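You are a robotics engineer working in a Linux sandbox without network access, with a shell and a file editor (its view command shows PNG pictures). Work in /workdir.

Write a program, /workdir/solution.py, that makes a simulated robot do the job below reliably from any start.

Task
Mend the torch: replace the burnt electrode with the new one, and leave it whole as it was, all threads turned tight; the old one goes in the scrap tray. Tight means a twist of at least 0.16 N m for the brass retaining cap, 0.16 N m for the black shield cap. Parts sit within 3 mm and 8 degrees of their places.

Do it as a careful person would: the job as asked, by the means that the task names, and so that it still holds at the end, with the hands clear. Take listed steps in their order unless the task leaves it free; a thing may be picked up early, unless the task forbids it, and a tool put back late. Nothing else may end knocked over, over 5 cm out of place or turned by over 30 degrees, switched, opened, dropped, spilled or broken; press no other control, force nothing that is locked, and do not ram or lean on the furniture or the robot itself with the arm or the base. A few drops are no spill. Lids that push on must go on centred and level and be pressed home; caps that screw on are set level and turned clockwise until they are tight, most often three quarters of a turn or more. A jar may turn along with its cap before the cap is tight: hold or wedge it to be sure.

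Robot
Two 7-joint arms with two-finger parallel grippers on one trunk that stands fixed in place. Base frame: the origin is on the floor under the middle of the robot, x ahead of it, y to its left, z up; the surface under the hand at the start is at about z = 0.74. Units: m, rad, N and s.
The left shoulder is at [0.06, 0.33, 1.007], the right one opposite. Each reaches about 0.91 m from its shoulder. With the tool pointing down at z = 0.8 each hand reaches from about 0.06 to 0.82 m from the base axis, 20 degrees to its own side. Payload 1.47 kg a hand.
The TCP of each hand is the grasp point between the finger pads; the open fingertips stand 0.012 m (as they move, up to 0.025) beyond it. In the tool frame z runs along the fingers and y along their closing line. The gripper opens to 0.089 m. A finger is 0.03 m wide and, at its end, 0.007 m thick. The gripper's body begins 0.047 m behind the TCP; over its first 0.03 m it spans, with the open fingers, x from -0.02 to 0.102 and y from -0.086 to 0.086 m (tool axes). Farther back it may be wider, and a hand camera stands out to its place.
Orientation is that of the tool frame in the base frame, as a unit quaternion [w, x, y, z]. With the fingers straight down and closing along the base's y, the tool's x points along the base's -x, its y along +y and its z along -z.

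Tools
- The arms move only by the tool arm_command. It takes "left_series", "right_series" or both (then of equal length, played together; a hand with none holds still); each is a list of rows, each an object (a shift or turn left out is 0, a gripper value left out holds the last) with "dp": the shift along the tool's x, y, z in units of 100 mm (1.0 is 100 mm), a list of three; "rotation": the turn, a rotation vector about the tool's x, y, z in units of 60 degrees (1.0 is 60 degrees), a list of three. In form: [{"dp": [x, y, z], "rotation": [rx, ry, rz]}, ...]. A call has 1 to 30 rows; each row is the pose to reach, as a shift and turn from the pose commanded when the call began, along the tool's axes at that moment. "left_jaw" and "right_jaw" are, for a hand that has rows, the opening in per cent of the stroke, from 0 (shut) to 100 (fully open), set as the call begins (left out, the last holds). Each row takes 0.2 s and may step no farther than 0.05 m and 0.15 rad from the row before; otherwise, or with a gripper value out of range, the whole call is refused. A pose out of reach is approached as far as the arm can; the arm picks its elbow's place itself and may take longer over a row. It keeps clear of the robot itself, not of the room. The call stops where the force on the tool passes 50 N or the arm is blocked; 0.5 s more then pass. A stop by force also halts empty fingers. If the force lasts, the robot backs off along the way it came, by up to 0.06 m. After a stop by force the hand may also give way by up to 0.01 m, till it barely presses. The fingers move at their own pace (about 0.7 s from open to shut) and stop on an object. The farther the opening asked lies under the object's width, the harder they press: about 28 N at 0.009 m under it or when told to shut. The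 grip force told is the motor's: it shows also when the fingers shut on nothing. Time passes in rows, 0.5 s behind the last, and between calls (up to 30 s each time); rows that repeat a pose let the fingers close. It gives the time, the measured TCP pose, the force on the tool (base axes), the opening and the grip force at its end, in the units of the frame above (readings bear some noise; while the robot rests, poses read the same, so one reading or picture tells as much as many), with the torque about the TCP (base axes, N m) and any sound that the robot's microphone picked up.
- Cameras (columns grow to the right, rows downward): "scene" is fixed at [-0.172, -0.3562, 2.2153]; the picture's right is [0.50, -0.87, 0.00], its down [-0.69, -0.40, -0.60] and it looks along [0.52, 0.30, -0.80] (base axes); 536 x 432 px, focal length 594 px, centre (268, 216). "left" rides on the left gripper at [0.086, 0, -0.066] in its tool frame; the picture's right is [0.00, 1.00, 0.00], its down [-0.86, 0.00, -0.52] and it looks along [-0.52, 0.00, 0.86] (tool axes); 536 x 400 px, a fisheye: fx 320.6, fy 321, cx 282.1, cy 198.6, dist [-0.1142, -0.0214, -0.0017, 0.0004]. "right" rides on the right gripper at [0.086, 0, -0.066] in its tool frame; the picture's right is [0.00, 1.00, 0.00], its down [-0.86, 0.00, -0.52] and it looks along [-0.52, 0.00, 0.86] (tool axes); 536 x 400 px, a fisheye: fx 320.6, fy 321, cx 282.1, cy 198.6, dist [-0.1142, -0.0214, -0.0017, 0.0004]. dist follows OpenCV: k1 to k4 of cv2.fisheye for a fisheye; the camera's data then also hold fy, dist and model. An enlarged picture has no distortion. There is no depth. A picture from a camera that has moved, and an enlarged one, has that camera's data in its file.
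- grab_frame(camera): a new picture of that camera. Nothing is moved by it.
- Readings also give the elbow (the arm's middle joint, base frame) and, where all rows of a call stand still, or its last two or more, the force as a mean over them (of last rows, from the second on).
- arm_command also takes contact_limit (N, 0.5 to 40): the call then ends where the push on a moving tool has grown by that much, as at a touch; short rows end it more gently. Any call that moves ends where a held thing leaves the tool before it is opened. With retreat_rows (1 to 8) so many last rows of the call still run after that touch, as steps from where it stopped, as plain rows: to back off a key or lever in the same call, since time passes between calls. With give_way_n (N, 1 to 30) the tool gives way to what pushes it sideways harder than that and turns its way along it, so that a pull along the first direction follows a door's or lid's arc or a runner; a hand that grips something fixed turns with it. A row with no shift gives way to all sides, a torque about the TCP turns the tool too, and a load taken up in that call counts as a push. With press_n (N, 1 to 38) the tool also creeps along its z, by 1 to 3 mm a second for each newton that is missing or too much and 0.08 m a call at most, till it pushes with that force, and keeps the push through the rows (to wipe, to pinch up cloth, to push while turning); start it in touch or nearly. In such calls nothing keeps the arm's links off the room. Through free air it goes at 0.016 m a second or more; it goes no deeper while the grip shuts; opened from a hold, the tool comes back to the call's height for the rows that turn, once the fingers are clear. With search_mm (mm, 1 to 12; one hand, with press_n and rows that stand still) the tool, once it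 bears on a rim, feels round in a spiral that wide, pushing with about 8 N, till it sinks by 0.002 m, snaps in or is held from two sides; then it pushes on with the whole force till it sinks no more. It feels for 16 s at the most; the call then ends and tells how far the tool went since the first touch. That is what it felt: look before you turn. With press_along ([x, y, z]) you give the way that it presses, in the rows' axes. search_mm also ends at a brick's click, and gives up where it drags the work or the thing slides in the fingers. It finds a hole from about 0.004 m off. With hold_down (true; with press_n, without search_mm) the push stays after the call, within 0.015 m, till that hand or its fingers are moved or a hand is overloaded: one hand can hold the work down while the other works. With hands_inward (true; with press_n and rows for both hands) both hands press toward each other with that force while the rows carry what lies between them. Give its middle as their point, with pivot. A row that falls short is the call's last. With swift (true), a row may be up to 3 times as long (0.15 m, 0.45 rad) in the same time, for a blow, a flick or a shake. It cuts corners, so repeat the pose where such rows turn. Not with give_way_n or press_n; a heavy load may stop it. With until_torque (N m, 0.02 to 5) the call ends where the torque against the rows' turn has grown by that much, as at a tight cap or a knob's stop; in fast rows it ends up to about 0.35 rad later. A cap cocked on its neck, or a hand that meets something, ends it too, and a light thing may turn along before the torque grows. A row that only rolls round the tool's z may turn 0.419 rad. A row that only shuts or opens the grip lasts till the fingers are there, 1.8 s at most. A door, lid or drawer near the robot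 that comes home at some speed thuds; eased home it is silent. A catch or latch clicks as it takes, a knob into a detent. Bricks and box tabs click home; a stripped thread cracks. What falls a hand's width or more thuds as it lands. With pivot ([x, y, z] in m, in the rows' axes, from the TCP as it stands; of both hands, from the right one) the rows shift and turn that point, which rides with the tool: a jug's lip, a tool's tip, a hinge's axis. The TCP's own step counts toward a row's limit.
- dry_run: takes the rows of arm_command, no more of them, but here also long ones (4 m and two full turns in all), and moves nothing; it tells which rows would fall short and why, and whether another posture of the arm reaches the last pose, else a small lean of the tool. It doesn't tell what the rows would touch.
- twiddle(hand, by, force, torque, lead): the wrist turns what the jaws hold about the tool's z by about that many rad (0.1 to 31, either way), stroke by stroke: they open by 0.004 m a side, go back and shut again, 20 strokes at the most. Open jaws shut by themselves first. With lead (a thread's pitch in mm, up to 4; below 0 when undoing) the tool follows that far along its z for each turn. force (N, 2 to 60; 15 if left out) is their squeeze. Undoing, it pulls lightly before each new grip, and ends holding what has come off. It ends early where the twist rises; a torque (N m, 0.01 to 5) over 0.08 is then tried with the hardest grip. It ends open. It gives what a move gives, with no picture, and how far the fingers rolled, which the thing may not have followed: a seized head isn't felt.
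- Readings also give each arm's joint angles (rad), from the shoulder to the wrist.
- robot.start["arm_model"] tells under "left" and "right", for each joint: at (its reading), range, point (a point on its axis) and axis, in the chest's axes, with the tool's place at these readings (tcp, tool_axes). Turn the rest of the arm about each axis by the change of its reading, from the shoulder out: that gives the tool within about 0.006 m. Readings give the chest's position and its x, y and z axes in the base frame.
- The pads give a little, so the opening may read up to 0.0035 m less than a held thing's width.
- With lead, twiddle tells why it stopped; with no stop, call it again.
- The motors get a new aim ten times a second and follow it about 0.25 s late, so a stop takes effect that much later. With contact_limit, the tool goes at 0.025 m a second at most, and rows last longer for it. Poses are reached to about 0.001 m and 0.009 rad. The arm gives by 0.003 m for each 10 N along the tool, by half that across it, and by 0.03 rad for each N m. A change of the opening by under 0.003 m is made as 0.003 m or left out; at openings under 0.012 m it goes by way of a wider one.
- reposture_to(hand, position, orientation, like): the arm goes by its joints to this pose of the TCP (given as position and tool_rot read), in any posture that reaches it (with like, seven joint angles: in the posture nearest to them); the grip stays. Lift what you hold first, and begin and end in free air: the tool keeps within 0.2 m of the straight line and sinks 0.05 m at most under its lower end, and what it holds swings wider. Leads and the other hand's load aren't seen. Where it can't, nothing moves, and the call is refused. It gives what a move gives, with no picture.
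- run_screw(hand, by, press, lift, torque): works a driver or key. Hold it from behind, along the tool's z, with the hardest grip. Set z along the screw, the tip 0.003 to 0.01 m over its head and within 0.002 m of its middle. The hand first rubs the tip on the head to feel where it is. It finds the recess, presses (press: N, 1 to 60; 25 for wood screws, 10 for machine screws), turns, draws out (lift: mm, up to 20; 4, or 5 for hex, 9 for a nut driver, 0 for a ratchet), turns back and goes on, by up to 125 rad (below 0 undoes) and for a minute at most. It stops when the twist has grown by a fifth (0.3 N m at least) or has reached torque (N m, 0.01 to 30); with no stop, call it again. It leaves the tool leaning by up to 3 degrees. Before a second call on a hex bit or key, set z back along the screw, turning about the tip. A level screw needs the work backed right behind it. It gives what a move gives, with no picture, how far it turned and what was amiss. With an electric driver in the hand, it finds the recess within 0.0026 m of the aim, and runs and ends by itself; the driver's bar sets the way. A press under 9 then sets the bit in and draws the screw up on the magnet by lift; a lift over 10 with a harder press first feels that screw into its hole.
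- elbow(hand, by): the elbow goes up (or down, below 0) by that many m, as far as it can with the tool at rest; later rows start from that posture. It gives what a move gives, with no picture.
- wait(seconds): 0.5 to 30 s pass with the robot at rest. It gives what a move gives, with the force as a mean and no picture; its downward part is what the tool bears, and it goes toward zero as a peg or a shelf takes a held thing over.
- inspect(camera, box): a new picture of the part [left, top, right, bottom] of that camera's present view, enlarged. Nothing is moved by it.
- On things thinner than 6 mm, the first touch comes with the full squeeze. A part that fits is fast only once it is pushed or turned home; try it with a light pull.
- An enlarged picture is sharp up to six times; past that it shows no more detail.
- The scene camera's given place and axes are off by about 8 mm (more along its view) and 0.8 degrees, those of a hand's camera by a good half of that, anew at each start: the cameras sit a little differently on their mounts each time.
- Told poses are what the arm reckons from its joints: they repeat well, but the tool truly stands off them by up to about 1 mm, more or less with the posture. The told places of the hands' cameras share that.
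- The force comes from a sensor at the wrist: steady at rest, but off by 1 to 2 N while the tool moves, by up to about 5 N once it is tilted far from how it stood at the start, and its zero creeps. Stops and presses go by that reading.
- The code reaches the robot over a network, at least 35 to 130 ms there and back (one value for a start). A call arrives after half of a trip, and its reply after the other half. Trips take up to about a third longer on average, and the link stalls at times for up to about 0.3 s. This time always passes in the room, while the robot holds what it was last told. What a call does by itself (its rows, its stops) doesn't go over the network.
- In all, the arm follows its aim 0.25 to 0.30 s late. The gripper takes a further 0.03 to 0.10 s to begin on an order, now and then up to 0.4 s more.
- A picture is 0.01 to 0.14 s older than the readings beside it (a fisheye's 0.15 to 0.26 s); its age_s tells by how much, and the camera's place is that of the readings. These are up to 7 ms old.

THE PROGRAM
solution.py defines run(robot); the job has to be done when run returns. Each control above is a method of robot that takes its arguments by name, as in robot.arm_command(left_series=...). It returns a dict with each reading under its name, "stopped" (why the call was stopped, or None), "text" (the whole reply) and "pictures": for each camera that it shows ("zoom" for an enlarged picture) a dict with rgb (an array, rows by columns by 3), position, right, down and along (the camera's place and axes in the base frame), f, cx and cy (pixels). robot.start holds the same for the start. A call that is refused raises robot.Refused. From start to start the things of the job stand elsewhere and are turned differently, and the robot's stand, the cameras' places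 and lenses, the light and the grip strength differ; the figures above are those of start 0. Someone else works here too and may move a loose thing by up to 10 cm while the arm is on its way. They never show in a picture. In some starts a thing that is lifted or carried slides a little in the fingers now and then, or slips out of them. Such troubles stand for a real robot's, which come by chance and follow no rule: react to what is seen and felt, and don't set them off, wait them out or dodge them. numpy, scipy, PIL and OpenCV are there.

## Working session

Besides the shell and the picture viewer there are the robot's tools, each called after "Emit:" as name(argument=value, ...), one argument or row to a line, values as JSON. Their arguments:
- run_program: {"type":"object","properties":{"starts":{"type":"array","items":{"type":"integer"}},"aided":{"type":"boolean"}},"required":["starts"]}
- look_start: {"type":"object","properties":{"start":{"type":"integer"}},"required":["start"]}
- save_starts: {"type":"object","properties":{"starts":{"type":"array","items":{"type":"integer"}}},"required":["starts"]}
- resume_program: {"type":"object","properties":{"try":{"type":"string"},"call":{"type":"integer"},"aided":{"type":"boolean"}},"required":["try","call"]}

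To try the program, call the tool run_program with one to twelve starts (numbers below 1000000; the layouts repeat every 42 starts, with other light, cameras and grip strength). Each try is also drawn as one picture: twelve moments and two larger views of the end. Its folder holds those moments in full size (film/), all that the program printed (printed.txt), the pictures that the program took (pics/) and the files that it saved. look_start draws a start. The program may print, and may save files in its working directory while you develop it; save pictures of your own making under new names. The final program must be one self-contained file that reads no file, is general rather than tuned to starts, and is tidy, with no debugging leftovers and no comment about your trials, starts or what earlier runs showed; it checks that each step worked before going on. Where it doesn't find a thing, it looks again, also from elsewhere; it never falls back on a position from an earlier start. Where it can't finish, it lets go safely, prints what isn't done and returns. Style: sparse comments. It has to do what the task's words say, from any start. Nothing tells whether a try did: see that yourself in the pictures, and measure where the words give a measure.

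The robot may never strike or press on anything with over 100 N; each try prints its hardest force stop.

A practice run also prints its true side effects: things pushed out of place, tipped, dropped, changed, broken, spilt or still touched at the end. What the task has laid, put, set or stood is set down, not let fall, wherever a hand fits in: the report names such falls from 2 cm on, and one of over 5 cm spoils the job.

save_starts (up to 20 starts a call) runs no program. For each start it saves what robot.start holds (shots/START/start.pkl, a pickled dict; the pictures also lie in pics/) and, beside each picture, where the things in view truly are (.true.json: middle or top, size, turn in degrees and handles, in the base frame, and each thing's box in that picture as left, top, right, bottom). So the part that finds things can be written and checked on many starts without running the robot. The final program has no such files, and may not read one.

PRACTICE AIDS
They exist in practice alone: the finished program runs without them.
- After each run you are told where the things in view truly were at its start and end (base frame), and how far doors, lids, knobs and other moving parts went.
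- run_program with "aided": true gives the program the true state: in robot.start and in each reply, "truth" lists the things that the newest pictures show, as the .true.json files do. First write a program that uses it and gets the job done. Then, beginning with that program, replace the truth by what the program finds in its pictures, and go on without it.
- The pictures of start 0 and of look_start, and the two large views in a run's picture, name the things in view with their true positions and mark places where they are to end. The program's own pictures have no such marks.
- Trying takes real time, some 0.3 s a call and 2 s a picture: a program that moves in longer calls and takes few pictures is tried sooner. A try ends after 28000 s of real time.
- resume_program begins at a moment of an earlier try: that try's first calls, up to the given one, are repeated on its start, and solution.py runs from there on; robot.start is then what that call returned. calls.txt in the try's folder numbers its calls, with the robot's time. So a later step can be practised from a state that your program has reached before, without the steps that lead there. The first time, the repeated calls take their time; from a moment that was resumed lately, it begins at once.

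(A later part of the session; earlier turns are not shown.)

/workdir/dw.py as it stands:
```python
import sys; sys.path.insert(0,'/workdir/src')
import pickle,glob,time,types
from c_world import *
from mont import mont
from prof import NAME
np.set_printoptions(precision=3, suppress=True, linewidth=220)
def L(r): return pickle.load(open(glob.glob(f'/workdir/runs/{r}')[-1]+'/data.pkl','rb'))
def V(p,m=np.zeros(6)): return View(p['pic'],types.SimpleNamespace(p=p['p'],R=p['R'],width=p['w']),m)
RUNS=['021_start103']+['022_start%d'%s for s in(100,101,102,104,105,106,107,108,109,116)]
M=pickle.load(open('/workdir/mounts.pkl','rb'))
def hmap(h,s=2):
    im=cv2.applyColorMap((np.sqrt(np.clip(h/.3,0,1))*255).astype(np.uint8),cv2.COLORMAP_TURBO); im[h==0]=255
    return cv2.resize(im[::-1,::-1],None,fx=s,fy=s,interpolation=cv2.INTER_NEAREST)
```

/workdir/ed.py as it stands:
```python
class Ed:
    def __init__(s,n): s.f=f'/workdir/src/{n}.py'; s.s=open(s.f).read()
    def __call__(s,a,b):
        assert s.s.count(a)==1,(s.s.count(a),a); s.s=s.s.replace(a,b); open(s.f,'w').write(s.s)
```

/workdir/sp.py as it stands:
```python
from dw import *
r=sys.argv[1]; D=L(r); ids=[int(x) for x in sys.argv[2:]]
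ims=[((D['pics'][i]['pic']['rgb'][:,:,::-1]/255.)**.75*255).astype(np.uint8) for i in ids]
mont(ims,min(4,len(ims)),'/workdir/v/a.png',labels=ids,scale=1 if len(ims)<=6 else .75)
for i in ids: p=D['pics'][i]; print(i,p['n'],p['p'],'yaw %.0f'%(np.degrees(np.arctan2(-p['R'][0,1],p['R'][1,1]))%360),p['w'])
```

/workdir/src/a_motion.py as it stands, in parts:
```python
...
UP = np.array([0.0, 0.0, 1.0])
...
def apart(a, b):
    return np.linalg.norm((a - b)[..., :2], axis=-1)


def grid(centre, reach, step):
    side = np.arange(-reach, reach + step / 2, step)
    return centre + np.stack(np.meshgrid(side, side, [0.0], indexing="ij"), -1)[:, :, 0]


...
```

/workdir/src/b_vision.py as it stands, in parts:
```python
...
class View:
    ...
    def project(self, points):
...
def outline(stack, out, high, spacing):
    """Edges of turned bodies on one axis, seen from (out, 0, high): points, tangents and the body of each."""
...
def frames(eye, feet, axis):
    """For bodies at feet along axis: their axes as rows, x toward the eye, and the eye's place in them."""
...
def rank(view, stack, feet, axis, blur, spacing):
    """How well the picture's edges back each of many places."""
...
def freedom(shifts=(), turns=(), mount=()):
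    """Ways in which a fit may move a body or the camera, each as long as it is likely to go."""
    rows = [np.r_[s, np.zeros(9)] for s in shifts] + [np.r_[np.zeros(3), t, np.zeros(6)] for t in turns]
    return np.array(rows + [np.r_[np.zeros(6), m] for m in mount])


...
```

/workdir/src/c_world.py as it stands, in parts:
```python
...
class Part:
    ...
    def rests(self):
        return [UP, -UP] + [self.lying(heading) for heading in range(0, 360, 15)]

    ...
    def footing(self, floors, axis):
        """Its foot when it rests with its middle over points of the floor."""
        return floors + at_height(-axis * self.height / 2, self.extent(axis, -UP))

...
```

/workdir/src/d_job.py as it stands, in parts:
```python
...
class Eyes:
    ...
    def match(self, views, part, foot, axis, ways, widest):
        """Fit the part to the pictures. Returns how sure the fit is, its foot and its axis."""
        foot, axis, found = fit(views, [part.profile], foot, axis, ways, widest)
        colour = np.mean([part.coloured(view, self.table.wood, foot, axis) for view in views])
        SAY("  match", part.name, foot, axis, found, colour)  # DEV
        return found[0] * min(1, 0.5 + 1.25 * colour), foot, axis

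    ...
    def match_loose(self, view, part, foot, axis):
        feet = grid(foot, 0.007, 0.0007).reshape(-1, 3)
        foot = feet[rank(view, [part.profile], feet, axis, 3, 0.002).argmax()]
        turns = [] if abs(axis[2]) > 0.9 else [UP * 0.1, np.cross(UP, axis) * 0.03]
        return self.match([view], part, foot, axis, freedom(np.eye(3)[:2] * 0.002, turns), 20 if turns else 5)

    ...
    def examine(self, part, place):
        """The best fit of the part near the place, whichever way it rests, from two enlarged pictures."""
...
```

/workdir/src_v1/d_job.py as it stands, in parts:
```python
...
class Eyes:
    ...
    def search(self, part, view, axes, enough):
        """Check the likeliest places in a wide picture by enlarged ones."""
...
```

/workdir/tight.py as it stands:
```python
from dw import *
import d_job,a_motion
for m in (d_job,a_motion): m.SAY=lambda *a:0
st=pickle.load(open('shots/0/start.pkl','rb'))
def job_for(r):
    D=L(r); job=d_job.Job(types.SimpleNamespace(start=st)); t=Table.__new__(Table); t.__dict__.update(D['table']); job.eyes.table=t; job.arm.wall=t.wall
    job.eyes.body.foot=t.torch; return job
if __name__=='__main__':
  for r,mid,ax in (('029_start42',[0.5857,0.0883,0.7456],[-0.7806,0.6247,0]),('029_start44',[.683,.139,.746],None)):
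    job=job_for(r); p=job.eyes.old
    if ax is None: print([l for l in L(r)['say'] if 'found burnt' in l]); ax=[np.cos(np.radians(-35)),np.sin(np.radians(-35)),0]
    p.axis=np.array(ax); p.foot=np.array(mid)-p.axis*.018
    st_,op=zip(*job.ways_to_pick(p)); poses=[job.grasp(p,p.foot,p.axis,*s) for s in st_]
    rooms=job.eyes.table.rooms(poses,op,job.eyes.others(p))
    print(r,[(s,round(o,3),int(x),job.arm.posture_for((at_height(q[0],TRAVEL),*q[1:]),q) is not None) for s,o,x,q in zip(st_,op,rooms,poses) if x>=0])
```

Emit:
run_program(
  starts=[225,241,244,251,236,239,229,228,246,247,249,242],
)

```text
start 225: the program ran to its end; ended at 547 s after 308 calls; force stops 0; side effects: none; picture: runs/031_start225/film.png
truly, at the start (base frame, m): new electrode middle [0.668, 0.053, 0.758], turned -64.0 degrees; torch shield middle [0.55, 0.16, 0.85], turned -90.0 degrees; black shield cap middle [0.55, 0.16, 0.82], turned -90.0 degrees; plasma scrap top [0.684, 0.137, 0.744], turned 29.0 degrees; drive roll middle [0.51, -0.088, 0.747], turned -90.0 degrees; blue wire guide middle [0.505, -0.174, 0.755], turned -90.0 degrees; drive roll middle [0.59, -0.088, 0.747], turned -90.0 degrees; white wire guide middle [0.565, -0.17, 0.755], turned -90.0 degrees; brass wire guide middle [0.625, -0.172, 0.755], turned -90.0 degrees; black roll knob middle [0.685, -0.09, 0.749], turned -90.0 degrees; black roll knob middle [0.685, -0.16, 0.749], turned -90.0 degrees; scrap tray middle [0.684, 0.137, 0.752], turned 29.0 degrees
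truly, at the end (base frame, m): new electrode middle [0.55, 0.16, 0.832], turned -63.0 degrees; copper nozzle middle [0.55, 0.16, 0.837], turned -90.0 degrees; torch shield middle [0.55, 0.16, 0.85], turned -90.0 degrees; brass retaining cap middle [0.55, 0.16, 0.819], turned 104.0 degrees; black shield cap middle [0.55, 0.16, 0.82], turned 108.0 degrees; burnt electrode middle [0.683, 0.136, 0.762], turned -75.0 degrees; plasma scrap top [0.684, 0.137, 0.744], turned 29.0 degrees; pressure arm middle [0.518, -0.582, 0.752], turned -90.0 degrees; scrap tray middle [0.684, 0.137, 0.752], turned 29.0 degrees; pressure arm middle [0.613, -0.582, 0.752], turned -90.0 degrees; drive roll middle [0.59, -0.088, 0.747], turned -90.0 degrees; drive roll middle [0.51, -0.088, 0.747], turned -90.0 degrees; black roll knob middle [0.685, -0.09, 0.749], turned -90.0 degrees; leaflet middle [0.902, 0.081, 0.873], turned -90.0 degrees; white wire guide middle [0.565, -0.17, 0.755], turned -90.0 degrees; blue wire guide middle [0.505, -0.174, 0.755], turned -90.0 degrees
The brass retaining cap is turned to 0.30 N m.
The black shield cap is turned to 0.28 N m.
The torch is mended.
t 546.6 calls 253 pics 55 reposes 3

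start 241: the program ran to its end; ended at 548 s after 309 calls; force stops 0; side effects: none; picture: runs/031_start241/film.png
truly, at the start (base frame, m): new electrode middle [0.555, 0.044, 0.758], turned -120.0 degrees; torch shield middle [0.55, 0.16, 0.85], turned -90.0 degrees; black shield cap middle [0.55, 0.16, 0.82], turned -90.0 degrees; plasma scrap top [0.437, 0.127, 0.744], turned -84.0 degrees; drive roll middle [0.51, -0.088, 0.747], turned -90.0 degrees; blue wire guide middle [0.505, -0.174, 0.755], turned -90.0 degrees; drive roll middle [0.59, -0.088, 0.747], turned -90.0 degrees; white wire guide middle [0.565, -0.17, 0.755], turned -90.0 degrees; scrap tray middle [0.437, 0.127, 0.752], turned -84.0 degrees; brass wire guide middle [0.625, -0.173, 0.755], turned -90.0 degrees; black roll knob middle [0.685, -0.09, 0.749], turned -90.0 degrees
truly, at the end (base frame, m): new electrode middle [0.55, 0.16, 0.832], turned -120.0 degrees; copper nozzle middle [0.55, 0.16, 0.837], turned -90.0 degrees; torch shield middle [0.55, 0.16, 0.85], turned -90.0 degrees; black shield cap middle [0.55, 0.16, 0.82], turned 108.0 degrees; burnt electrode middle [0.442, 0.124, 0.762], turned -90.0 degrees; plasma scrap top [0.437, 0.127, 0.744], turned -84.0 degrees; scrap tray middle [0.437, 0.127, 0.752], turned -84.0 degrees; leaflet middle [0.826, 0.164, 0.873], turned -93.0 degrees; drive roll middle [0.59, -0.088, 0.747], turned -90.0 degrees; pressure arm middle [0.518, -0.582, 0.752], turned -90.0 degrees; drive roll middle [0.51, -0.088, 0.747], turned -90.0 degrees; black roll knob middle [0.685, -0.09, 0.749], turned -90.0 degrees; pressure arm middle [0.613, -0.582, 0.752], turned -90.0 degrees; white wire guide middle [0.565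, -0.17, 0.755], turned -90.0 degrees; blue wire guide middle [0.505, -0.174, 0.755], turned -90.0 degrees; brass wire guide middle [0.625, -0.173, 0.755], turned -90.0 degrees
The brass retaining cap is turned to 0.29 N m.
The black shield cap is turned to 0.27 N m.
The torch is mended.
t 548.1 calls 254 pics 55 reposes 3

start 244: the program ran to its end; ended at 556 s after 313 calls; force stops 0; side effects: none; picture: runs/031_start244/film.png
truly, at the start (base frame, m): new electrode middle [0.449, 0.108, 0.758], turned -142.0 degrees; torch shield middle [0.55, 0.16, 0.85], turned -90.0 degrees; black shield cap middle [0.55, 0.16, 0.82], turned -90.0 degrees; plasma scrap top [0.686, 0.118, 0.744], turned -21.0 degrees; drive roll middle [0.51, -0.088, 0.747], turned -90.0 degrees; blue wire guide middle [0.505, -0.174, 0.755], turned -90.0 degrees; white wire guide middle [0.565, -0.17, 0.755], turned -90.0 degrees; drive roll middle [0.59, -0.088, 0.747], turned -90.0 degrees; brass wire guide middle [0.625, -0.173, 0.755], turned -90.0 degrees
truly, at the end (base frame, m): new electrode middle [0.55, 0.16, 0.832], turned -142.0 degrees; copper nozzle middle [0.55, 0.16, 0.837], turned -89.0 degrees; torch shield middle [0.55, 0.16, 0.85], turned -90.0 degrees; brass retaining cap middle [0.55, 0.16, 0.819], turned 94.0 degrees; black shield cap middle [0.55, 0.16, 0.82], turned 109.0 degrees; burnt electrode middle [0.686, 0.115, 0.762], turned -90.0 degrees; plasma scrap top [0.686, 0.118, 0.744], turned -21.0 degrees; scrap tray middle [0.686, 0.118, 0.752], turned -21.0 degrees; leaflet middle [0.866, 0.171, 0.873], turned -92.0 degrees; pressure arm middle [0.518, -0.582, 0.752], turned -90.0 degrees; drive roll middle [0.59, -0.088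, 0.747], turned -90.0 degrees; drive roll middle [0.51, -0.088, 0.747], turned -90.0 degrees; black roll knob middle [0.685, -0.09, 0.749], turned -90.0 degrees; pressure arm middle [0.613, -0.582, 0.752], turned -90.0 degrees; white wire guide middle [0.565, -0.17, 0.755], turned -90.0 degrees; blue wire guide middle [0.505, -0.174, 0.755], turned -90.0 degrees
The brass retaining cap is turned to 0.29 N m.
The black shield cap is turned to 0.28 N m.
The torch is mended.
t 555.6 calls 258 pics 55 reposes 3

start 251: the program ran to its end; ended at 543 s after 308 calls; force stops 0; side effects: none; picture: runs/031_start251/film.png
truly, at the start (base frame, m): new electrode middle [0.624, 0.115, 0.758], turned 145.0 degrees; torch shield middle [0.6, 0.26, 0.85], turned -90.0 degrees; black shield cap middle [0.6, 0.26, 0.82], turned -90.0 degrees; plasma scrap top [0.474, 0.215, 0.744], turned -64.0 degrees; drive roll middle [0.56, 0.012, 0.747], turned -90.0 degrees; blue wire guide middle [0.555, -0.074, 0.755], turned -90.0 degrees; scrap tray middle [0.474, 0.215, 0.752], turned -64.0 degrees; white wire guide middle [0.615, -0.07, 0.755], turned -90.0 degrees
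truly, at the end (base frame, m): new electrode middle [0.6, 0.26, 0.832], turned 145.0 degrees; copper nozzle middle [0.6, 0.26, 0.837], turned -90.0 degrees; torch shield middle [0.6, 0.26, 0.85], turned -90.0 degrees; black shield cap middle [0.6, 0.26, 0.82], turned 110.0 degrees; burnt electrode middle [0.476, 0.211, 0.762], turned -135.0 degrees; plasma scrap top [0.474, 0.215, 0.744], turned -64.0 degrees; scrap tray middle [0.474, 0.215, 0.752], turned -64.0 degrees; drive roll middle [0.56, 0.012, 0.747], turned -90.0 degrees; drive roll middle [0.64, 0.012, 0.747], turned -90.0 degrees; blue wire guide middle [0.555, -0.074, 0.755], turned -90.0 degrees; white wire guide middle [0.615, -0.07, 0.755], turned -90.0 degrees; black roll knob middle [0.735, 0.01, 0.749], turned -90.0 degrees; brass wire guide middle [0.675, -0.073, 0.755], turned -90.0 degrees; black roll knob middle [0.735, -0.06, 0.749], turned -90.0 degrees; leaflet middle [0.873, 0.294, 0.873], turned -77.0 degrees; pressure arm middle [0.568, -0.482, 0.752], turned -90.0 degrees
The brass retaining cap is turned to 0.30 N m.
The black shield cap is turned to 0.27 N m.
The torch is mended.
t 543.1 calls 253 pics 55 reposes 2

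start 236: the program ran to its end; ended at 537 s after 315 calls; force stops 0; side effects: none; picture: runs/031_start236/film.png
truly, at the start (base frame, m): new electrode middle [0.561, 0.121, 0.758], turned -145.0 degrees; torch shield middle [0.7, 0.21, 0.85], turned -90.0 degrees; black shield cap middle [0.7, 0.21, 0.82], turned -90.0 degrees; plasma scrap top [0.676, 0.083, 0.744], turned -43.0 degrees; drive roll middle [0.66, -0.038, 0.747], turned -90.0 degrees; blue wire guide middle [0.655, -0.124, 0.755], turned -90.0 degrees; scrap tray middle [0.676, 0.083, 0.752], turned -43.0 degrees; white wire guide middle [0.715, -0.12, 0.755], turned -90.0 degrees; drive roll middle [0.74, -0.038, 0.747], turned -90.0 degrees; brass wire guide middle [0.775, -0.122, 0.755], turned -90.0 degrees; black roll knob middle [0.835, -0.04, 0.749], turned -90.0 degrees; black roll knob middle [0.835, -0.11, 0.749], turned -90.0 degrees
truly, at the end (base frame, m): new electrode middle [0.7, 0.21, 0.832], turned -145.0 degrees; copper nozzle middle [0.7, 0.21, 0.837], turned -82.0 degrees; torch shield middle [0.7, 0.21, 0.85], turned -89.0 degrees; brass retaining cap middle [0.7, 0.21, 0.819], turned 107.0 degrees; black shield cap middle [0.7, 0.21, 0.82], turned 112.0 degrees; burnt electrode middle [0.672, 0.082, 0.762], turned -105.0 degrees; plasma scrap top [0.676, 0.083, 0.744], turned -43.0 degrees; scrap tray middle [0.676, 0.083, 0.752], turned -43.0 degrees; pressure arm middle [0.668, -0.532, 0.752], turned -90.0 degrees; drive roll middle [0.66, -0.038, 0.747], turned -90.0 degrees; drive roll middle [0.74, -0.038, 0.747], turned -90.0 degrees; pressure arm middle [0.763, -0.532, 0.752], turned -90.0 degrees; blue wire guide middle [0.655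, -0.124, 0.755], turned -90.0 degrees; white wire guide middle [0.715, -0.12, 0.755], turned -90.0 degrees; black roll knob middle [0.835, -0.04, 0.749], turned -90.0 degrees
Looking for it again: the shield slipped out of the fingers.
The brass retaining cap is turned to 0.30 N m.
The black shield cap is turned to 0.28 N m.
The torch is mended.
t 536.7 calls 257 pics 57 reposes 2

start 239: the program ran to its end; ended at 530 s after 306 calls; force stops 0; side effects: none; picture: runs/031_start239/film.png
truly, at the start (base frame, m): new electrode middle [0.589, 0.142, 0.758], turned -37.0 degrees; torch shield middle [0.6, 0.26, 0.85], turned -90.0 degrees; black shield cap middle [0.6, 0.26, 0.82], turned -90.0 degrees; plasma scrap top [0.508, 0.129, 0.744], turned -78.0 degrees; blue wire guide middle [0.555, -0.074, 0.755], turned -90.0 degrees; drive roll middle [0.56, 0.012, 0.747], turned -90.0 degrees; white wire guide middle [0.615, -0.07, 0.755], turned -90.0 degrees; scrap tray middle [0.508, 0.129, 0.752], turned -78.0 degrees; drive roll middle [0.64, 0.012, 0.747], turned -90.0 degrees; brass wire guide middle [0.675, -0.073, 0.755], turned -90.0 degrees; black roll knob middle [0.735, 0.01, 0.749], turned -90.0 degrees; black roll knob middle [0.735, -0.06, 0.749], turned -90.0 degrees
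truly, at the end (base frame, m): new electrode middle [0.6, 0.26, 0.832], turned -38.0 degrees; copper nozzle middle [0.601, 0.26, 0.837], turned -90.0 degrees; torch shield middle [0.6, 0.26, 0.85], turned -90.0 degrees; black shield cap middle [0.6, 0.26, 0.82], turned 110.0 degrees; burnt electrode middle [0.508, 0.128, 0.762], turned -90.0 degrees; plasma scrap top [0.508, 0.129, 0.744], turned -78.0 degrees; scrap tray middle [0.508, 0.129, 0.752], turned -78.0 degrees; drive roll middle [0.56, 0.012, 0.747], turned -90.0 degrees; drive roll middle [0.64, 0.012, 0.747], turned -90.0 degrees; pressure arm middle [0.568, -0.482, 0.752], turned -90.0 degrees; blue wire guide middle [0.555, -0.074, 0.755], turned -90.0 degrees; white wire guide middle [0.615, -0.07, 0.755], turned -90.0 degrees; black roll knob middle [0.735, 0.01, 0.749], turned -90.0 degrees; leaflet middle [0.838, 0.28, 0.873], turned -91.0 degrees; brass wire guide middle [0.675, -0.073, 0.755], turned -90.0 degrees; pressure arm middle [0.663, -0.482, 0.752], turned -90.0 degrees
The brass retaining cap is turned to 0.30 N m.
The black shield cap is turned to 0.27 N m.
The torch is mended.
t 529.7 calls 251 pics 55 reposes 2

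start 229: the program ran to its end; ended at 555 s after 310 calls; force stops 0; side effects: none; picture: runs/031_start229/film.png
truly, at the start (base frame, m): new electrode middle [0.586, 0.035, 0.758], turned -152.0 degrees; torch shield middle [0.55, 0.16, 0.85], turned -90.0 degrees; black shield cap middle [0.55, 0.16, 0.82], turned -90.0 degrees; plasma scrap top [0.465, 0.024, 0.744], turned -102.0 degrees; blue wire guide middle [0.505, -0.174, 0.755], turned -90.0 degrees; drive roll middle [0.51, -0.088, 0.747], turned -90.0 degrees; scrap tray middle [0.465, 0.024, 0.752], turned -102.0 degrees; white wire guide middle [0.565, -0.17, 0.755], turned -90.0 degrees; drive roll middle [0.59, -0.088, 0.747], turned -90.0 degrees; brass wire guide middle [0.625, -0.173, 0.755], turned -90.0 degrees
truly, at the end (base frame, m): new electrode middle [0.55, 0.159, 0.832], turned 119.0 degrees; copper nozzle middle [0.55, 0.16, 0.837], turned -90.0 degrees; torch shield middle [0.55, 0.16, 0.85], turned -90.0 degrees; brass retaining cap middle [0.55, 0.16, 0.819], turned 109.0 degrees; black shield cap middle [0.55, 0.16, 0.82], turned 108.0 degrees; burnt electrode middle [0.466, 0.028, 0.762], turned -30.0 degrees; plasma scrap top [0.465, 0.024, 0.744], turned -102.0 degrees; scrap tray middle [0.465, 0.024, 0.752], turned -102.0 degrees; pressure arm middle [0.518, -0.582, 0.752], turned -90.0 degrees; leaflet middle [0.876, 0.111, 0.873], turned -100.0 degrees; drive roll middle [0.59, -0.088, 0.747], turned -90.0 degrees; drive roll middle [0.51, -0.088, 0.747], turned -90.0 degrees; black roll knob middle [0.685, -0.09, 0.749], turned -90.0 degrees; pressure arm middle [0.613, -0.582, 0.752], turned -90.0 degrees; white wire guide middle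 [0.565, -0.17, 0.755], turned -90.0 degrees; blue wire guide middle [0.505, -0.174, 0.755], turned -90.0 degrees
The brass retaining cap is turned to 0.28 N m.
The black shield cap is turned to 0.28 N m.
The torch is mended.
t 555.1 calls 255 pics 55 reposes 3

start 228: the program ran to its end; ended at 518 s after 307 calls; force stops 0; side effects: none; picture: runs/031_start228/film.png
truly, at the start (base frame, m): new electrode middle [0.664, 0.149, 0.758], turned 70.0 degrees; torch shield middle [0.65, 0.26, 0.85], turned -90.0 degrees; black shield cap middle [0.65, 0.26, 0.82], turned -90.0 degrees; plasma scrap top [0.583, 0.109, 0.744], turned 87.0 degrees; blue wire guide middle [0.605, -0.074, 0.755], turned -90.0 degrees; scrap tray middle [0.583, 0.109, 0.752], turned 87.0 degrees; drive roll middle [0.61, 0.012, 0.747], turned -90.0 degrees
truly, at the end (base frame, m): new electrode middle [0.65, 0.26, 0.832], turned 70.0 degrees; copper nozzle middle [0.65, 0.26, 0.837], turned -83.0 degrees; torch shield middle [0.65, 0.26, 0.85], turned -85.0 degrees; brass retaining cap middle [0.65, 0.26, 0.819], turned 108.0 degrees; black shield cap middle [0.65, 0.26, 0.82], turned 109.0 degrees; burnt electrode middle [0.582, 0.108, 0.762], turned -90.0 degrees; plasma scrap top [0.583, 0.109, 0.744], turned 87.0 degrees; scrap tray middle [0.583, 0.109, 0.752], turned 87.0 degrees; drive roll middle [0.61, 0.012, 0.747], turned -90.0 degrees; drive roll middle [0.69, 0.012, 0.747], turned -90.0 degrees; blue wire guide middle [0.605, -0.074, 0.755], turned -90.0 degrees; white wire guide middle [0.665, -0.07, 0.755], turned -90.0 degrees; black roll knob middle [0.785, 0.01, 0.749], turned -90.0 degrees; brass wire guide middle [0.725, -0.072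, 0.755], turned -90.0 degrees; black roll knob middle [0.785, -0.06, 0.749], turned -90.0 degrees; pressure arm middle [0.618, -0.482, 0.752], turned -90.0 degrees
The brass retaining cap is turned to 0.28 N m.
The black shield cap is turned to 0.27 N m.
The torch is mended.
t 517.7 calls 252 pics 55 reposes 2

start 246: the program ran to its end; ended at 586 s after 309 calls; force stops 0; side effects: none; picture: runs/031_start246/film.png
truly, at the start (base frame, m): new electrode middle [0.695, 0.013, 0.758], turned 158.0 degrees; torch shield middle [0.65, 0.21, 0.85], turned -90.0 degrees; black shield cap middle [0.65, 0.21, 0.82], turned -90.0 degrees; plasma scrap top [0.522, 0.115, 0.744], turned -99.0 degrees; scrap tray middle [0.522, 0.115, 0.752], turned -99.0 degrees; blue wire guide middle [0.605, -0.124, 0.755], turned -90.0 degrees; drive roll middle [0.61, -0.038, 0.747], turned -90.0 degrees; white wire guide middle [0.665, -0.12, 0.755], turned -90.0 degrees
truly, at the end (base frame, m): new electrode middle [0.695, 0.013, 0.758], turned 158.0 degrees; copper nozzle middle [0.458, 0.21, 0.763], turned -89.0 degrees; torch shield middle [0.538, 0.306, 0.755], turned -90.0 degrees; brass retaining cap middle [0.474, 0.274, 0.755], turned 105.0 degrees; black shield cap middle [0.538, 0.226, 0.767], turned 102.0 degrees; burnt electrode middle [0.522, 0.114, 0.762], turned -90.0 degrees; plasma scrap top [0.522, 0.115, 0.744], turned -99.0 degrees; leaflet middle [0.936, 0.156, 0.873], turned -97.0 degrees; scrap tray middle [0.522, 0.115, 0.752], turned -99.0 degrees; drive roll middle [0.69, -0.038, 0.747], turned -90.0 degrees; drive roll middle [0.61, -0.038, 0.747], turned -90.0 degrees; black roll knob middle [0.785, -0.04,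 0.749], turned -90.0 degrees; brass wire guide middle [0.725, -0.122, 0.755], turned -90.0 degrees; white wire guide middle [0.665, -0.12, 0.755], turned -90.0 degrees; black roll knob middle [0.785, -0.11, 0.749], turned -90.0 degrees; blue wire guide middle [0.605, -0.124, 0.755], turned -90.0 degrees
Stopped: the new electrode could not be put in its place. Not done: fit the new electrode, fit the nozzle, fit the brass retaining cap, fit the shield, fit the black shield cap.
t 585.9 calls 203 pics 106 reposes 8

start 247: the program ran to its end; ended at 540 s after 309 calls; force stops 0; side effects: none; picture: runs/031_start247/film.png
truly, at the start (base frame, m): new electrode middle [0.683, 0.121, 0.758], turned 38.0 degrees; torch shield middle [0.7, 0.21, 0.85], turned -90.0 degrees; black shield cap middle [0.7, 0.21, 0.82], turned -90.0 degrees; plasma scrap top [0.587, 0.135, 0.744], turned -106.0 degrees; blue wire guide middle [0.655, -0.124, 0.755], turned -90.0 degrees
truly, at the end (base frame, m): new electrode middle [0.7, 0.21, 0.832], turned 38.0 degrees; copper nozzle middle [0.7, 0.21, 0.837], turned -90.0 degrees; torch shield middle [0.7, 0.21, 0.85], turned -89.0 degrees; brass retaining cap middle [0.7, 0.21, 0.819], turned 107.0 degrees; black shield cap middle [0.7, 0.21, 0.82], turned 109.0 degrees; burnt electrode middle [0.588, 0.134, 0.762], turned -30.0 degrees; plasma scrap top [0.587, 0.135, 0.744], turned -106.0 degrees; scrap tray middle [0.587, 0.135, 0.752], turned -106.0 degrees; drive roll middle [0.66, -0.038, 0.747], turned -90.0 degrees; drive roll middle [0.74, -0.038, 0.747], turned -90.0 degrees; blue wire guide middle [0.655, -0.124, 0.755], turned -90.0 degrees; white wire guide middle [0.715, -0.12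, 0.755], turned -90.0 degrees; black roll knob middle [0.835, -0.04, 0.749], turned -90.0 degrees
The brass retaining cap is turned to 0.31 N m.
The black shield cap is turned to 0.27 N m.
The torch is mended.
t 539.8 calls 254 pics 55 reposes 3

start 249: the program ran to its end; ended at 530 s after 312 calls; force stops 0; side effects: none; picture: runs/031_start249/film.png
truly, at the start (base frame, m): new electrode middle [0.682, 0.058, 0.758], turned -119.0 degrees; torch shield middle [0.65, 0.16, 0.85], turned -90.0 degrees; black shield cap middle [0.65, 0.16, 0.82], turned -90.0 degrees; plasma scrap top [0.571, 0.063, 0.744], turned 136.0 degrees; drive roll middle [0.61, -0.088, 0.747], turned -90.0 degrees; blue wire guide middle [0.605, -0.174, 0.755], turned -90.0 degrees; white wire guide middle [0.665, -0.17, 0.755], turned -90.0 degrees; scrap tray middle [0.571, 0.063, 0.752], turned 136.0 degrees; drive roll middle [0.69, -0.088, 0.747], turned -90.0 degrees; brass wire guide middle [0.725, -0.173, 0.755], turned -90.0 degrees; black roll knob middle [0.785, -0.09, 0.749], turned -90.0 degrees; black roll knob middle [0.785, -0.16, 0.749], turned -90.0 degrees
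truly, at the end (base frame, m): new electrode middle [0.65, 0.16, 0.832], turned -120.0 degrees; copper nozzle middle [0.65, 0.16, 0.837], turned -90.0 degrees; torch shield middle [0.65, 0.16, 0.85], turned -90.0 degrees; brass retaining cap middle [0.65, 0.16, 0.819], turned 110.0 degrees; black shield cap middle [0.65, 0.16, 0.82], turned 108.0 degrees; burnt electrode middle [0.574, 0.064, 0.762], turned -105.0 degrees; plasma scrap top [0.571, 0.063, 0.744], turned 136.0 degrees; scrap tray middle [0.571, 0.063, 0.752], turned 136.0 degrees; pressure arm middle [0.618, -0.582, 0.752], turned -90.0 degrees; pressure arm middle [0.713, -0.582, 0.752], turned -90.0 degrees; drive roll middle [0.61, -0.088, 0.747], turned -90.0 degrees; drive roll middle [0.69, -0.088, 0.747], turned -90.0 degrees; blue wire guide middle [0.605, -0.174, 0.755], turned -90.0 degrees; black roll knob middle [0.785, -0.09, 0.749], turned -90.0 degrees; white wire guide middle [0.665, -0.17, 0.755], turned -90.0 degrees
The brass retaining cap is turned to 0.27 N m.
The black shield cap is turned to 0.29 N m.
The torch is mended.
t 530.0 calls 256 pics 56 reposes 3

start 242: the program ran to its end; ended at 753 s after 436 calls; force stops 0; side effects: none; picture: runs/031_start242/film.png
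truly, at the start (base frame, m): new electrode middle [0.904, 0.157, 0.758], turned 51.0 degrees; torch shield middle [0.7, 0.26, 0.85], turned -90.0 degrees; black shield cap middle [0.7, 0.26, 0.82], turned -90.0 degrees; plasma scrap top [0.637, 0.139, 0.744], turned -94.0 degrees; blue wire guide middle [0.655, -0.074, 0.755], turned -90.0 degrees; scrap tray middle [0.637, 0.139, 0.752], turned -94.0 degrees; drive roll middle [0.66, 0.012, 0.747], turned -90.0 degrees
truly, at the end (base frame, m): copper nozzle middle [0.7, 0.26, 0.837], turned -83.0 degrees; torch shield middle [0.701, 0.26, 0.85], turned -90.0 degrees; brass retaining cap middle [0.7, 0.26, 0.819], turned 44.0 degrees; black shield cap middle [0.7, 0.26, 0.82], turned 121.0 degrees; burnt electrode middle [0.637, 0.136, 0.762], turned -90.0 degrees; plasma scrap top [0.637, 0.139, 0.744], turned -94.0 degrees; scrap tray middle [0.637, 0.139, 0.752], turned -94.0 degrees; drive roll middle [0.66, 0.012, 0.747], turned -90.0 degrees; drive roll middle [0.74, 0.012, 0.747], turned -90.0 degrees; blue wire guide middle [0.655, -0.074, 0.755], turned -90.0 degrees; white wire guide middle [0.715, -0.07, 0.755], turned -90.0 degrees; brass wire guide middle [0.775, -0.073, 0.755], turned -90.0 degrees; pressure arm middle [0.668, -0.482, 0.752], turned -90.0 degrees; black roll knob middle [0.835, 0.01, 0.749], turned -90.0 degrees
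Looking for it again: the brass retaining cap slipped out of the fingers.
The brass retaining cap is turned to 0.30 N m.
The black shield cap is turned to 0.27 N m.
The torch is mended.
t 753.2 calls 357 pics 78 reposes 12
```

```bash
cd /workdir && sed 's/np.float64//g; s/np.int64//g; s/array//g' runs/031_start246/say.txt | awk '/find new/{f++} f==1&&/find new|examined|found new/ || /HANDLE new/{h++} h>=2&&h<=8&&!/match.*\[0\.[0-2]/{print}' | head -30 | cut -c1-170; grep -m3 "find new\|examined\|found new" runs/031_start246/say.txt | cut -c1-200;  python sp.py 031_start246 13 14 15 16
```

```text
[c16 p16] examined [0.6966 0.0117 0.74  ] ((0.5413362426193874), ([0.6955, 0.0115, 0.776 ]), ([ 0.,  0., -1.]))
[c16 p16] found new electrode [0.6955 0.0115 0.758 ] [ 0.  0. -1.] 0.5413 1
[c16 p16] HANDLE black shield cap park True
[c17 p17]   match black shield cap [0.6507 0.2097 0.7929] [0. 0. 1.] [0.6274] 1.0
[c52 p17] choose 0 208 ((([0.5386, 0.2256, 0.773 ]), 90, 0), (5))
[c54 p18] gap black shield cap 0.0005467 [-0.4  0.3 -0.1]
[c56 p19]   match black shield cap [0.5392 0.2256 0.74  ] [0. 0. 1.] [0.6532] 1.0
[c56 p19] HANDLE shield park True
[c58 p20]   match shield [0.6503 0.2098 0.8337] [0. 0. 1.] [0.575] 0.8666667
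[c63 p20] choose 0 198 ((([0.5386, 0.3058, 0.7674]), 90, 0), (5))
[c65 p21] gap shield -0.000624 [0.1 0.3 0.5]
[c67 p22]   match shield [0.5388 0.306  0.74  ] [0. 0. 1.] [0.5241] 0.8
[c67 p22] HANDLE brass retaining cap park True
[c69 p23]   match brass retaining cap [0.6508 0.2098 0.8027] [0. 0. 1.] [0.5717] 0.7875
[c103 p23] choose 0 203 ((([0.4746, 0.2739, 0.7711]), 90, 0), (5))
[c105 p24] gap brass retaining cap 0.005202 [-0.4  0.5 -0.1]
[c107 p25]   match brass retaining cap [0.4749 0.2735 0.74  ] [0. 0. 1.] [0.5613] 1.0
[c107 p25]   match brass retaining cap [0.4749 0.2736 0.771 ] [ 0.  0. -1.] [0.3345] 1.0
[c107 p25] HANDLE nozzle park True
[c109 p26]   match nozzle [0.6504 0.21   0.8136] [0. 0. 1.] [0.5471] 0.93333334
[c114 p26] choose 0 209 ((([0.4586, 0.21  , 0.7838]), 90, 0), (5))
[c116 p27] gap nozzle -0.0002057 [0.3 0.5 0.2]
[c118 p28]   match nozzle [0.459  0.2093 0.74  ] [0. 0. 1.] [0.5611] 0.73333335
[c118 p28] HANDLE burnt electrode scrap True
[c120 p29]   match burnt electrode [0.6504 0.2095 0.8137] [0. 0. 1.] [0.4922] 0.8
[c125 p29] choose 0 56 ((([0.5226, 0.1138, 0.7829]), 90, 0), (5))
[c127 p30] gap burnt electrode 0.0001924 [0.1 0.  0.4]
[c129 p31]   match burnt electrode [0.5231 0.1141 0.744 ] [0. 0. 1.] [0.6613] 1.0
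[c130 p32] tray [0.5226 0.1137 0.74  ] [0.5231 0.1141 0.744 ]
[c130 p32] HANDLE new electrode fit_on False
[c14 p12] find new electrode [array([0.6966, 0.0117, 0.74  ])]
[c16 p16] examined [0.6966 0.0117 0.74  ] (np.float64(0.5413362426193874), array([0.6955, 0.0115, 0.776 ]), array([ 0.,  0., -1.]))
[c16 p16] found new electrode [0.6955 0.0115 0.758 ] [ 0.  0. -1.] 0.5413 1
13 15 [0.547 0.012 0.98 ] yaw 180 0.0
14 15 [0.547 0.012 0.98 ] yaw 180 0.0
15 16 [0.697 0.162 0.98 ] yaw 90 0.0
16 16 [0.697 0.162 0.98 ] yaw 90 0.0
```

View /workdir/v/a.png

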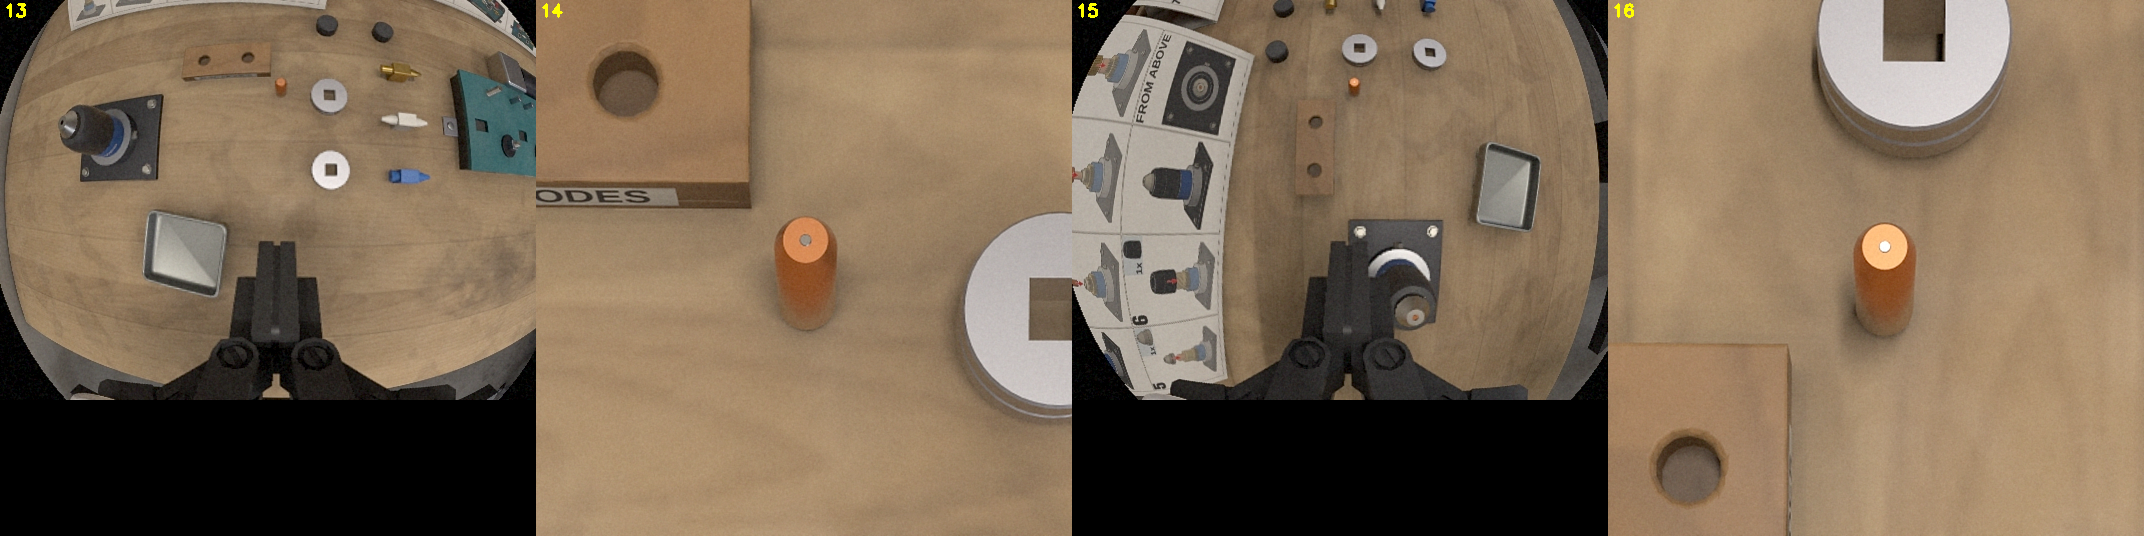

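```bash
cd /workdir && grep "c16 p16" runs/031_start246/say.txt | head -3 | cut -c1-150;  sed 's/np.float64//g; s/np.int64//g; s/array//g' runs/031_start246/say.txt | grep -A5 -m1 "HANDLE new" | cut -c1-150; cat > exd.py <<'EOF'
from tight import *
r='031_start246'; D=L(r); e=job_for(r).eyes; part=e.new
views=[V(D['pics'][i],D['pics'][i]['mount']) for i in (14,16)]
place=np.array([0.6966,0.0117,.74])
floors=e.table.floors(grid(place,0.024,0.002).reshape(-1,3))
ims=[]
for axis in (UP,-UP):
    feet=part.footing(floors,axis)
    sc=sum(rank(v,[part.profile],feet,axis,5,0.0025) for v in views)
    for w in (20,12,5):
        m=e.match(views,part,feet[sc.argmax()],axis,freedom(np.eye(3)[:2]*0.002),w); print(axis,feet[sc.argmax()],sc.max(),w,m[0],m[1]*1e3)
    for v in views:
        m1=e.match_loose(v,part,m[1],axis); print('   single',m1[0],m1[1]*1e3)
        fr,out,high=frames(v.eye,m[1],axis); pts,_,_=outline([part.profile],out,high,.001)
        im=np.ascontiguousarray(v.picture['rgb'][:,:,::-1]).astype(np.uint8)
        for q in v.project(m[1]+pts@fr): cv2.circle(im,tuple(int(x) for x in q),1,(255,0,0),-1)
        ims.append(cv2.resize(im[190:360,200:340],None,fx=2.5,fy=2.5))
cv2.imwrite('v/a.png',np.hstack(ims)); print(D['pics'][14]['mount'])
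EOF
python exd.py
```

```text
[c16 p16]   match new electrode [0.6957 0.0119 0.74  ] [0. 0. 1.] [0.4724] 0.8830078
[c16 p16]   match new electrode [0.6955 0.0115 0.776 ] [ 0.  0. -1.] [0.5413] 0.9
[c16 p16]   match new electrode [0.7011 0.0125 0.746 ] [0.9878 0.1551 0.0106] [0.167] 0.033333335
[c130 p32] HANDLE new electrode fit_on False
[c135 p32] choose 0 51 ((([0.6764, 0.0225, 0.7706]), 330, -28), (3))
[c135 p33]   match new electrode [0.6955 0.0129 0.776 ] [ 0.  0. -1.] [0.626] 0.7717448
[c135 p33]   match new electrode [0.6971 0.0119 0.74  ] [0. 0. 1.] [0.6923] 0.6666667
[c135 p33] find new electrode [([0.6971, 0.0119, 0.758 ])]
[c138 p37]   match new electrode [0.6955 0.0116 0.74  ] [0. 0. 1.] [0.4286] 0.89814454
[0. 0. 1.] [0.697 0.012 0.74 ] 0.7640569122445948 20 0.4711722604028673 [695.693  11.915 740.   ]
[0. 0. 1.] [0.697 0.012 0.74 ] 0.7640569122445948 12 0.4713190381888279 [695.693  11.912 740.   ]
[0. 0. 1.] [0.697 0.012 0.74 ] 0.7640569122445948 5 0.4718417046230739 [695.746  11.83  740.   ]
   single 0.6619412255939376 [696.311  11.688 740.   ]
   single 0.748666880347108 [695.55   13.029 740.   ]
[-0. -0. -1.] [0.695 0.012 0.776] 0.8520950127117464 20 0.5438830000422997 [695.498  11.547 776.   ]
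[-0. -0. -1.] [0.695 0.012 0.776] 0.8520950127117464 12 0.5414169943058775 [695.497  11.545 776.   ]
[-0. -0. -1.] [0.695 0.012 0.776] 0.8520950127117464 5 0.5412032580789091 [695.491  11.544 776.   ]
   single 0.5579573870840036 [698.538  11.701 776.   ]
   single 0.6148477046660739 [695.533  10.741 776.   ]
[-0.004  0.001  0.006  0.001 -0.002 -0.005]
```

View /workdir/v/a.png

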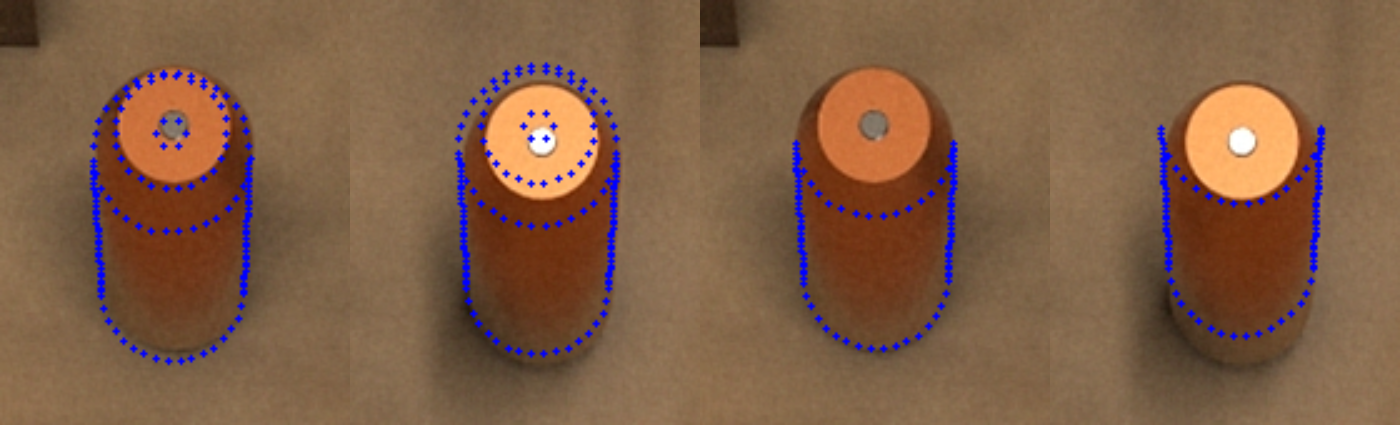

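```bash
cd /workdir && python - <<'EOF'
from ed import Ed
b=Ed('b_vision')
b('''            count = 2 * max(int(np.pi * r / spacing), 3)
            angle = (np.arange(count) + 0.5) * 2 * np.pi / count
''','''            count = 2 * max(int(np.pi * r / spacing), 3)
            angle = (np.arange(count if r else 0) + 0.5) * 2 * np.pi / count
''')
c=Ed('c_world')
c('''        return [UP, -UP] + [self.lying''','''        return [UP] + [-UP] * self.threaded + [self.lying''')
d=Ed('d_job')
d('''electrode = [(6, 0), (6, 31.8)''','''electrode = [(0, 0), (6, 0), (6, 31.8)''')
d('''        if both_ways and part is not self.old:
''','''        if both_ways and part is not self.old and (part.threaded or axis[2] < 0.9):
''')
d('''            fits.append(self.match(views, part, foot, axis, freedom(np.eye(3)[:2] * 0.002, turns), 20))
        return max(fits, key=lambda found: found[0])
''','''            fits.append(self.match(views, part, foot, axis, freedom(np.eye(3)[:2] * 0.002, turns), 20))
        # Two pictures may disagree by a millimetre, so each judges the best fits alone.
        play = freedom(np.eye(3)[:2] * 0.001)
        fits = [(np.mean([self.match([view], part, foot, axis, play, 8)[0] for view in views]), foot, axis)
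                for _, foot, axis in sorted(fits, key=lambda found: -found[0])[:4]]
        return max(fits, key=lambda found: found[0], default=(0, None, None))
''')
d('''        fits = [(0, None, None)]
        for axis in part.rests() if''','''        fits = []
        for axis in part.rests() if''')
EOF
cat > exf.py <<'EOF'
from tight import *
import re
from multiprocessing import Pool
cv2.setNumThreads(1)
def cases(r):
    D=L(r); part=None; last=0; out=[]
    for l in D['say']:
        k=int(re.match(r'\[c\d+ p(-?\d+)',l).group(1)); t=l.split('] ',1)[1]
        if t.startswith('find '): part=t[5:].split(' [')[0]; last=k; grp=[]
        if t.startswith('examined'):
            place=np.array([float(x) for x in re.search(r'\[([^\]]*)\]',t).group(1).split()])
            z=[i for i in range(last+1,k+1) if 'dist' not in D['pics'][i]['pic'] and D['pics'][i]['p'][2]>.96][-2:]; last=k
            tr=None
            for p in D['pics'][max(k-8,0):k+8]:
                tr=p['truth'].get({'shield':'torch shield','nozzle':'copper nozzle'}.get(part,part),tr)
            out.append((r,part,place,z,tr))
    return out
def one(r):
    D=L(r); e=job_for(r).eyes; res=[]
    for _,name,place,z,tr in cases(r):
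        part=[p for p in e.built_in+[e.new] if p.name==name][0]; vs=iter([V(D['pics'][i],D['pics'][i]['mount']) for i in z])
        e.both_sides=lambda p:z; e.zoom=lambda *a:next(vs)
        s,f,a=e.examine(part,place)
        if f is None: continue
        near=tr is None and not any(p['truth'] for p in D['pics']) or tr is not None and apart(np.array(tr['centre']),place)<.024
        err=np.linalg.norm(f+a*part.height/2-tr['centre'])*1e3 if tr else -1
        res.append((r[2:],name[:5],bool(near),round(float(s),2),round(err),round(np.degrees(np.arccos(a[2]))),tr and tr.get('tilt',0),len(z)))
    return res
if __name__=='__main__':
    R=[f.split('/')[-1] for pat in sys.argv[1:] for f in sorted(glob.glob('runs/'+pat))]
    with Pool(2) as p: res=sum(p.map(one,R,1),[])
    pos=sorted((x for x in res if x[2]),key=lambda x:x[3]); neg=sorted((x for x in res if not x[2]),key=lambda x:-x[3])
    print(len(pos),len(neg)); print('POS',*pos[:12],sep='\n'); print('tilt/err bad',[x for x in pos if x[4]>3 or abs(x[5]-(x[6] or 0))>10]); print('NEG',*neg[:14],sep='\n')
EOF
OMP_NUM_THREADS=1 timeout 570 python exf.py '031*' '030*' '029*'
```

```text
61 117
POS
('1_start242', 'black', True, 0.05, -1, 91, None, 2)
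('0_start51', 'shiel', True, 0.58, 1, 109, 108, 2)
('9_start42', 'nozzl', True, 0.62, 1, 100, 97, 2)
('9_start60', 'new e', True, 0.64, 1, 92, 90, 2)
('0_start49', 'new e', True, 0.65, 1, 90, 90, 2)
('0_start50', 'nozzl', True, 0.65, 0, 96, 97, 2)
('9_start60', 'new e', True, 0.65, 1, 92, 90, 2)
('1_start236', 'new e', True, 0.66, -1, 0, None, 2)
('9_start42', 'nozzl', True, 0.66, 22, 99, 97, 2)
('9_start42', 'nozzl', True, 0.67, 6, 99, 97, 2)
('1_start242', 'new e', True, 0.68, -1, 0, None, 2)
('0_start55', 'new e', True, 0.68, 1, 92, 90, 2)
tilt/err bad [('1_start242', 'black', True, 0.05, -1, 91, None, 2), ('9_start42', 'nozzl', True, 0.66, 22, 99, 97, 2), ('9_start42', 'nozzl', True, 0.67, 6, 99, 97, 2), ('0_start50', 'nozzl', True, 0.72, 20, 97, 97, 2), ('0_start49', 'burnt', True, 0.73, 19, 90, 90, 2), ('9_start56', 'nozzl', True, 0.88, 15, 0, 0, 2)]
NEG
('0_start57', 'brass', False, 0.9, 26, 0, 0, 1)
('9_start56', 'brass', False, 0.89, 53, 180, 90, 2)
('0_start51', 'nozzl', False, 0.88, 244, 0, 0, 1)
('9_start47', 'brass', False, 0.88, 204, 0, 0, 1)
('9_start56', 'shiel', False, 0.81, 87, 0, 0, 1)
('9_start47', 'black', False, 0.8, 140, 90, 0, 2)
('9_start44', 'black', False, 0.79, 47, 180, 90, 1)
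('9_start56', 'brass', False, 0.78, 50, 90, 0, 2)
('9_start56', 'brass', False, 0.76, 110, 90, 90, 2)
('0_start55', 'brass', False, 0.75, 205, 90, 90, 2)
('0_start60', 'burnt', False, 0.73, 205, 90, 90, 2)
('9_start55', 'burnt', False, 0.73, 193, 88, 90, 2)
('9_start47', 'new e', False, 0.72, 117, 0, 0, 2)
('9_start42', 'shiel', False, 0.71, 141, 109, 108, 1)
```

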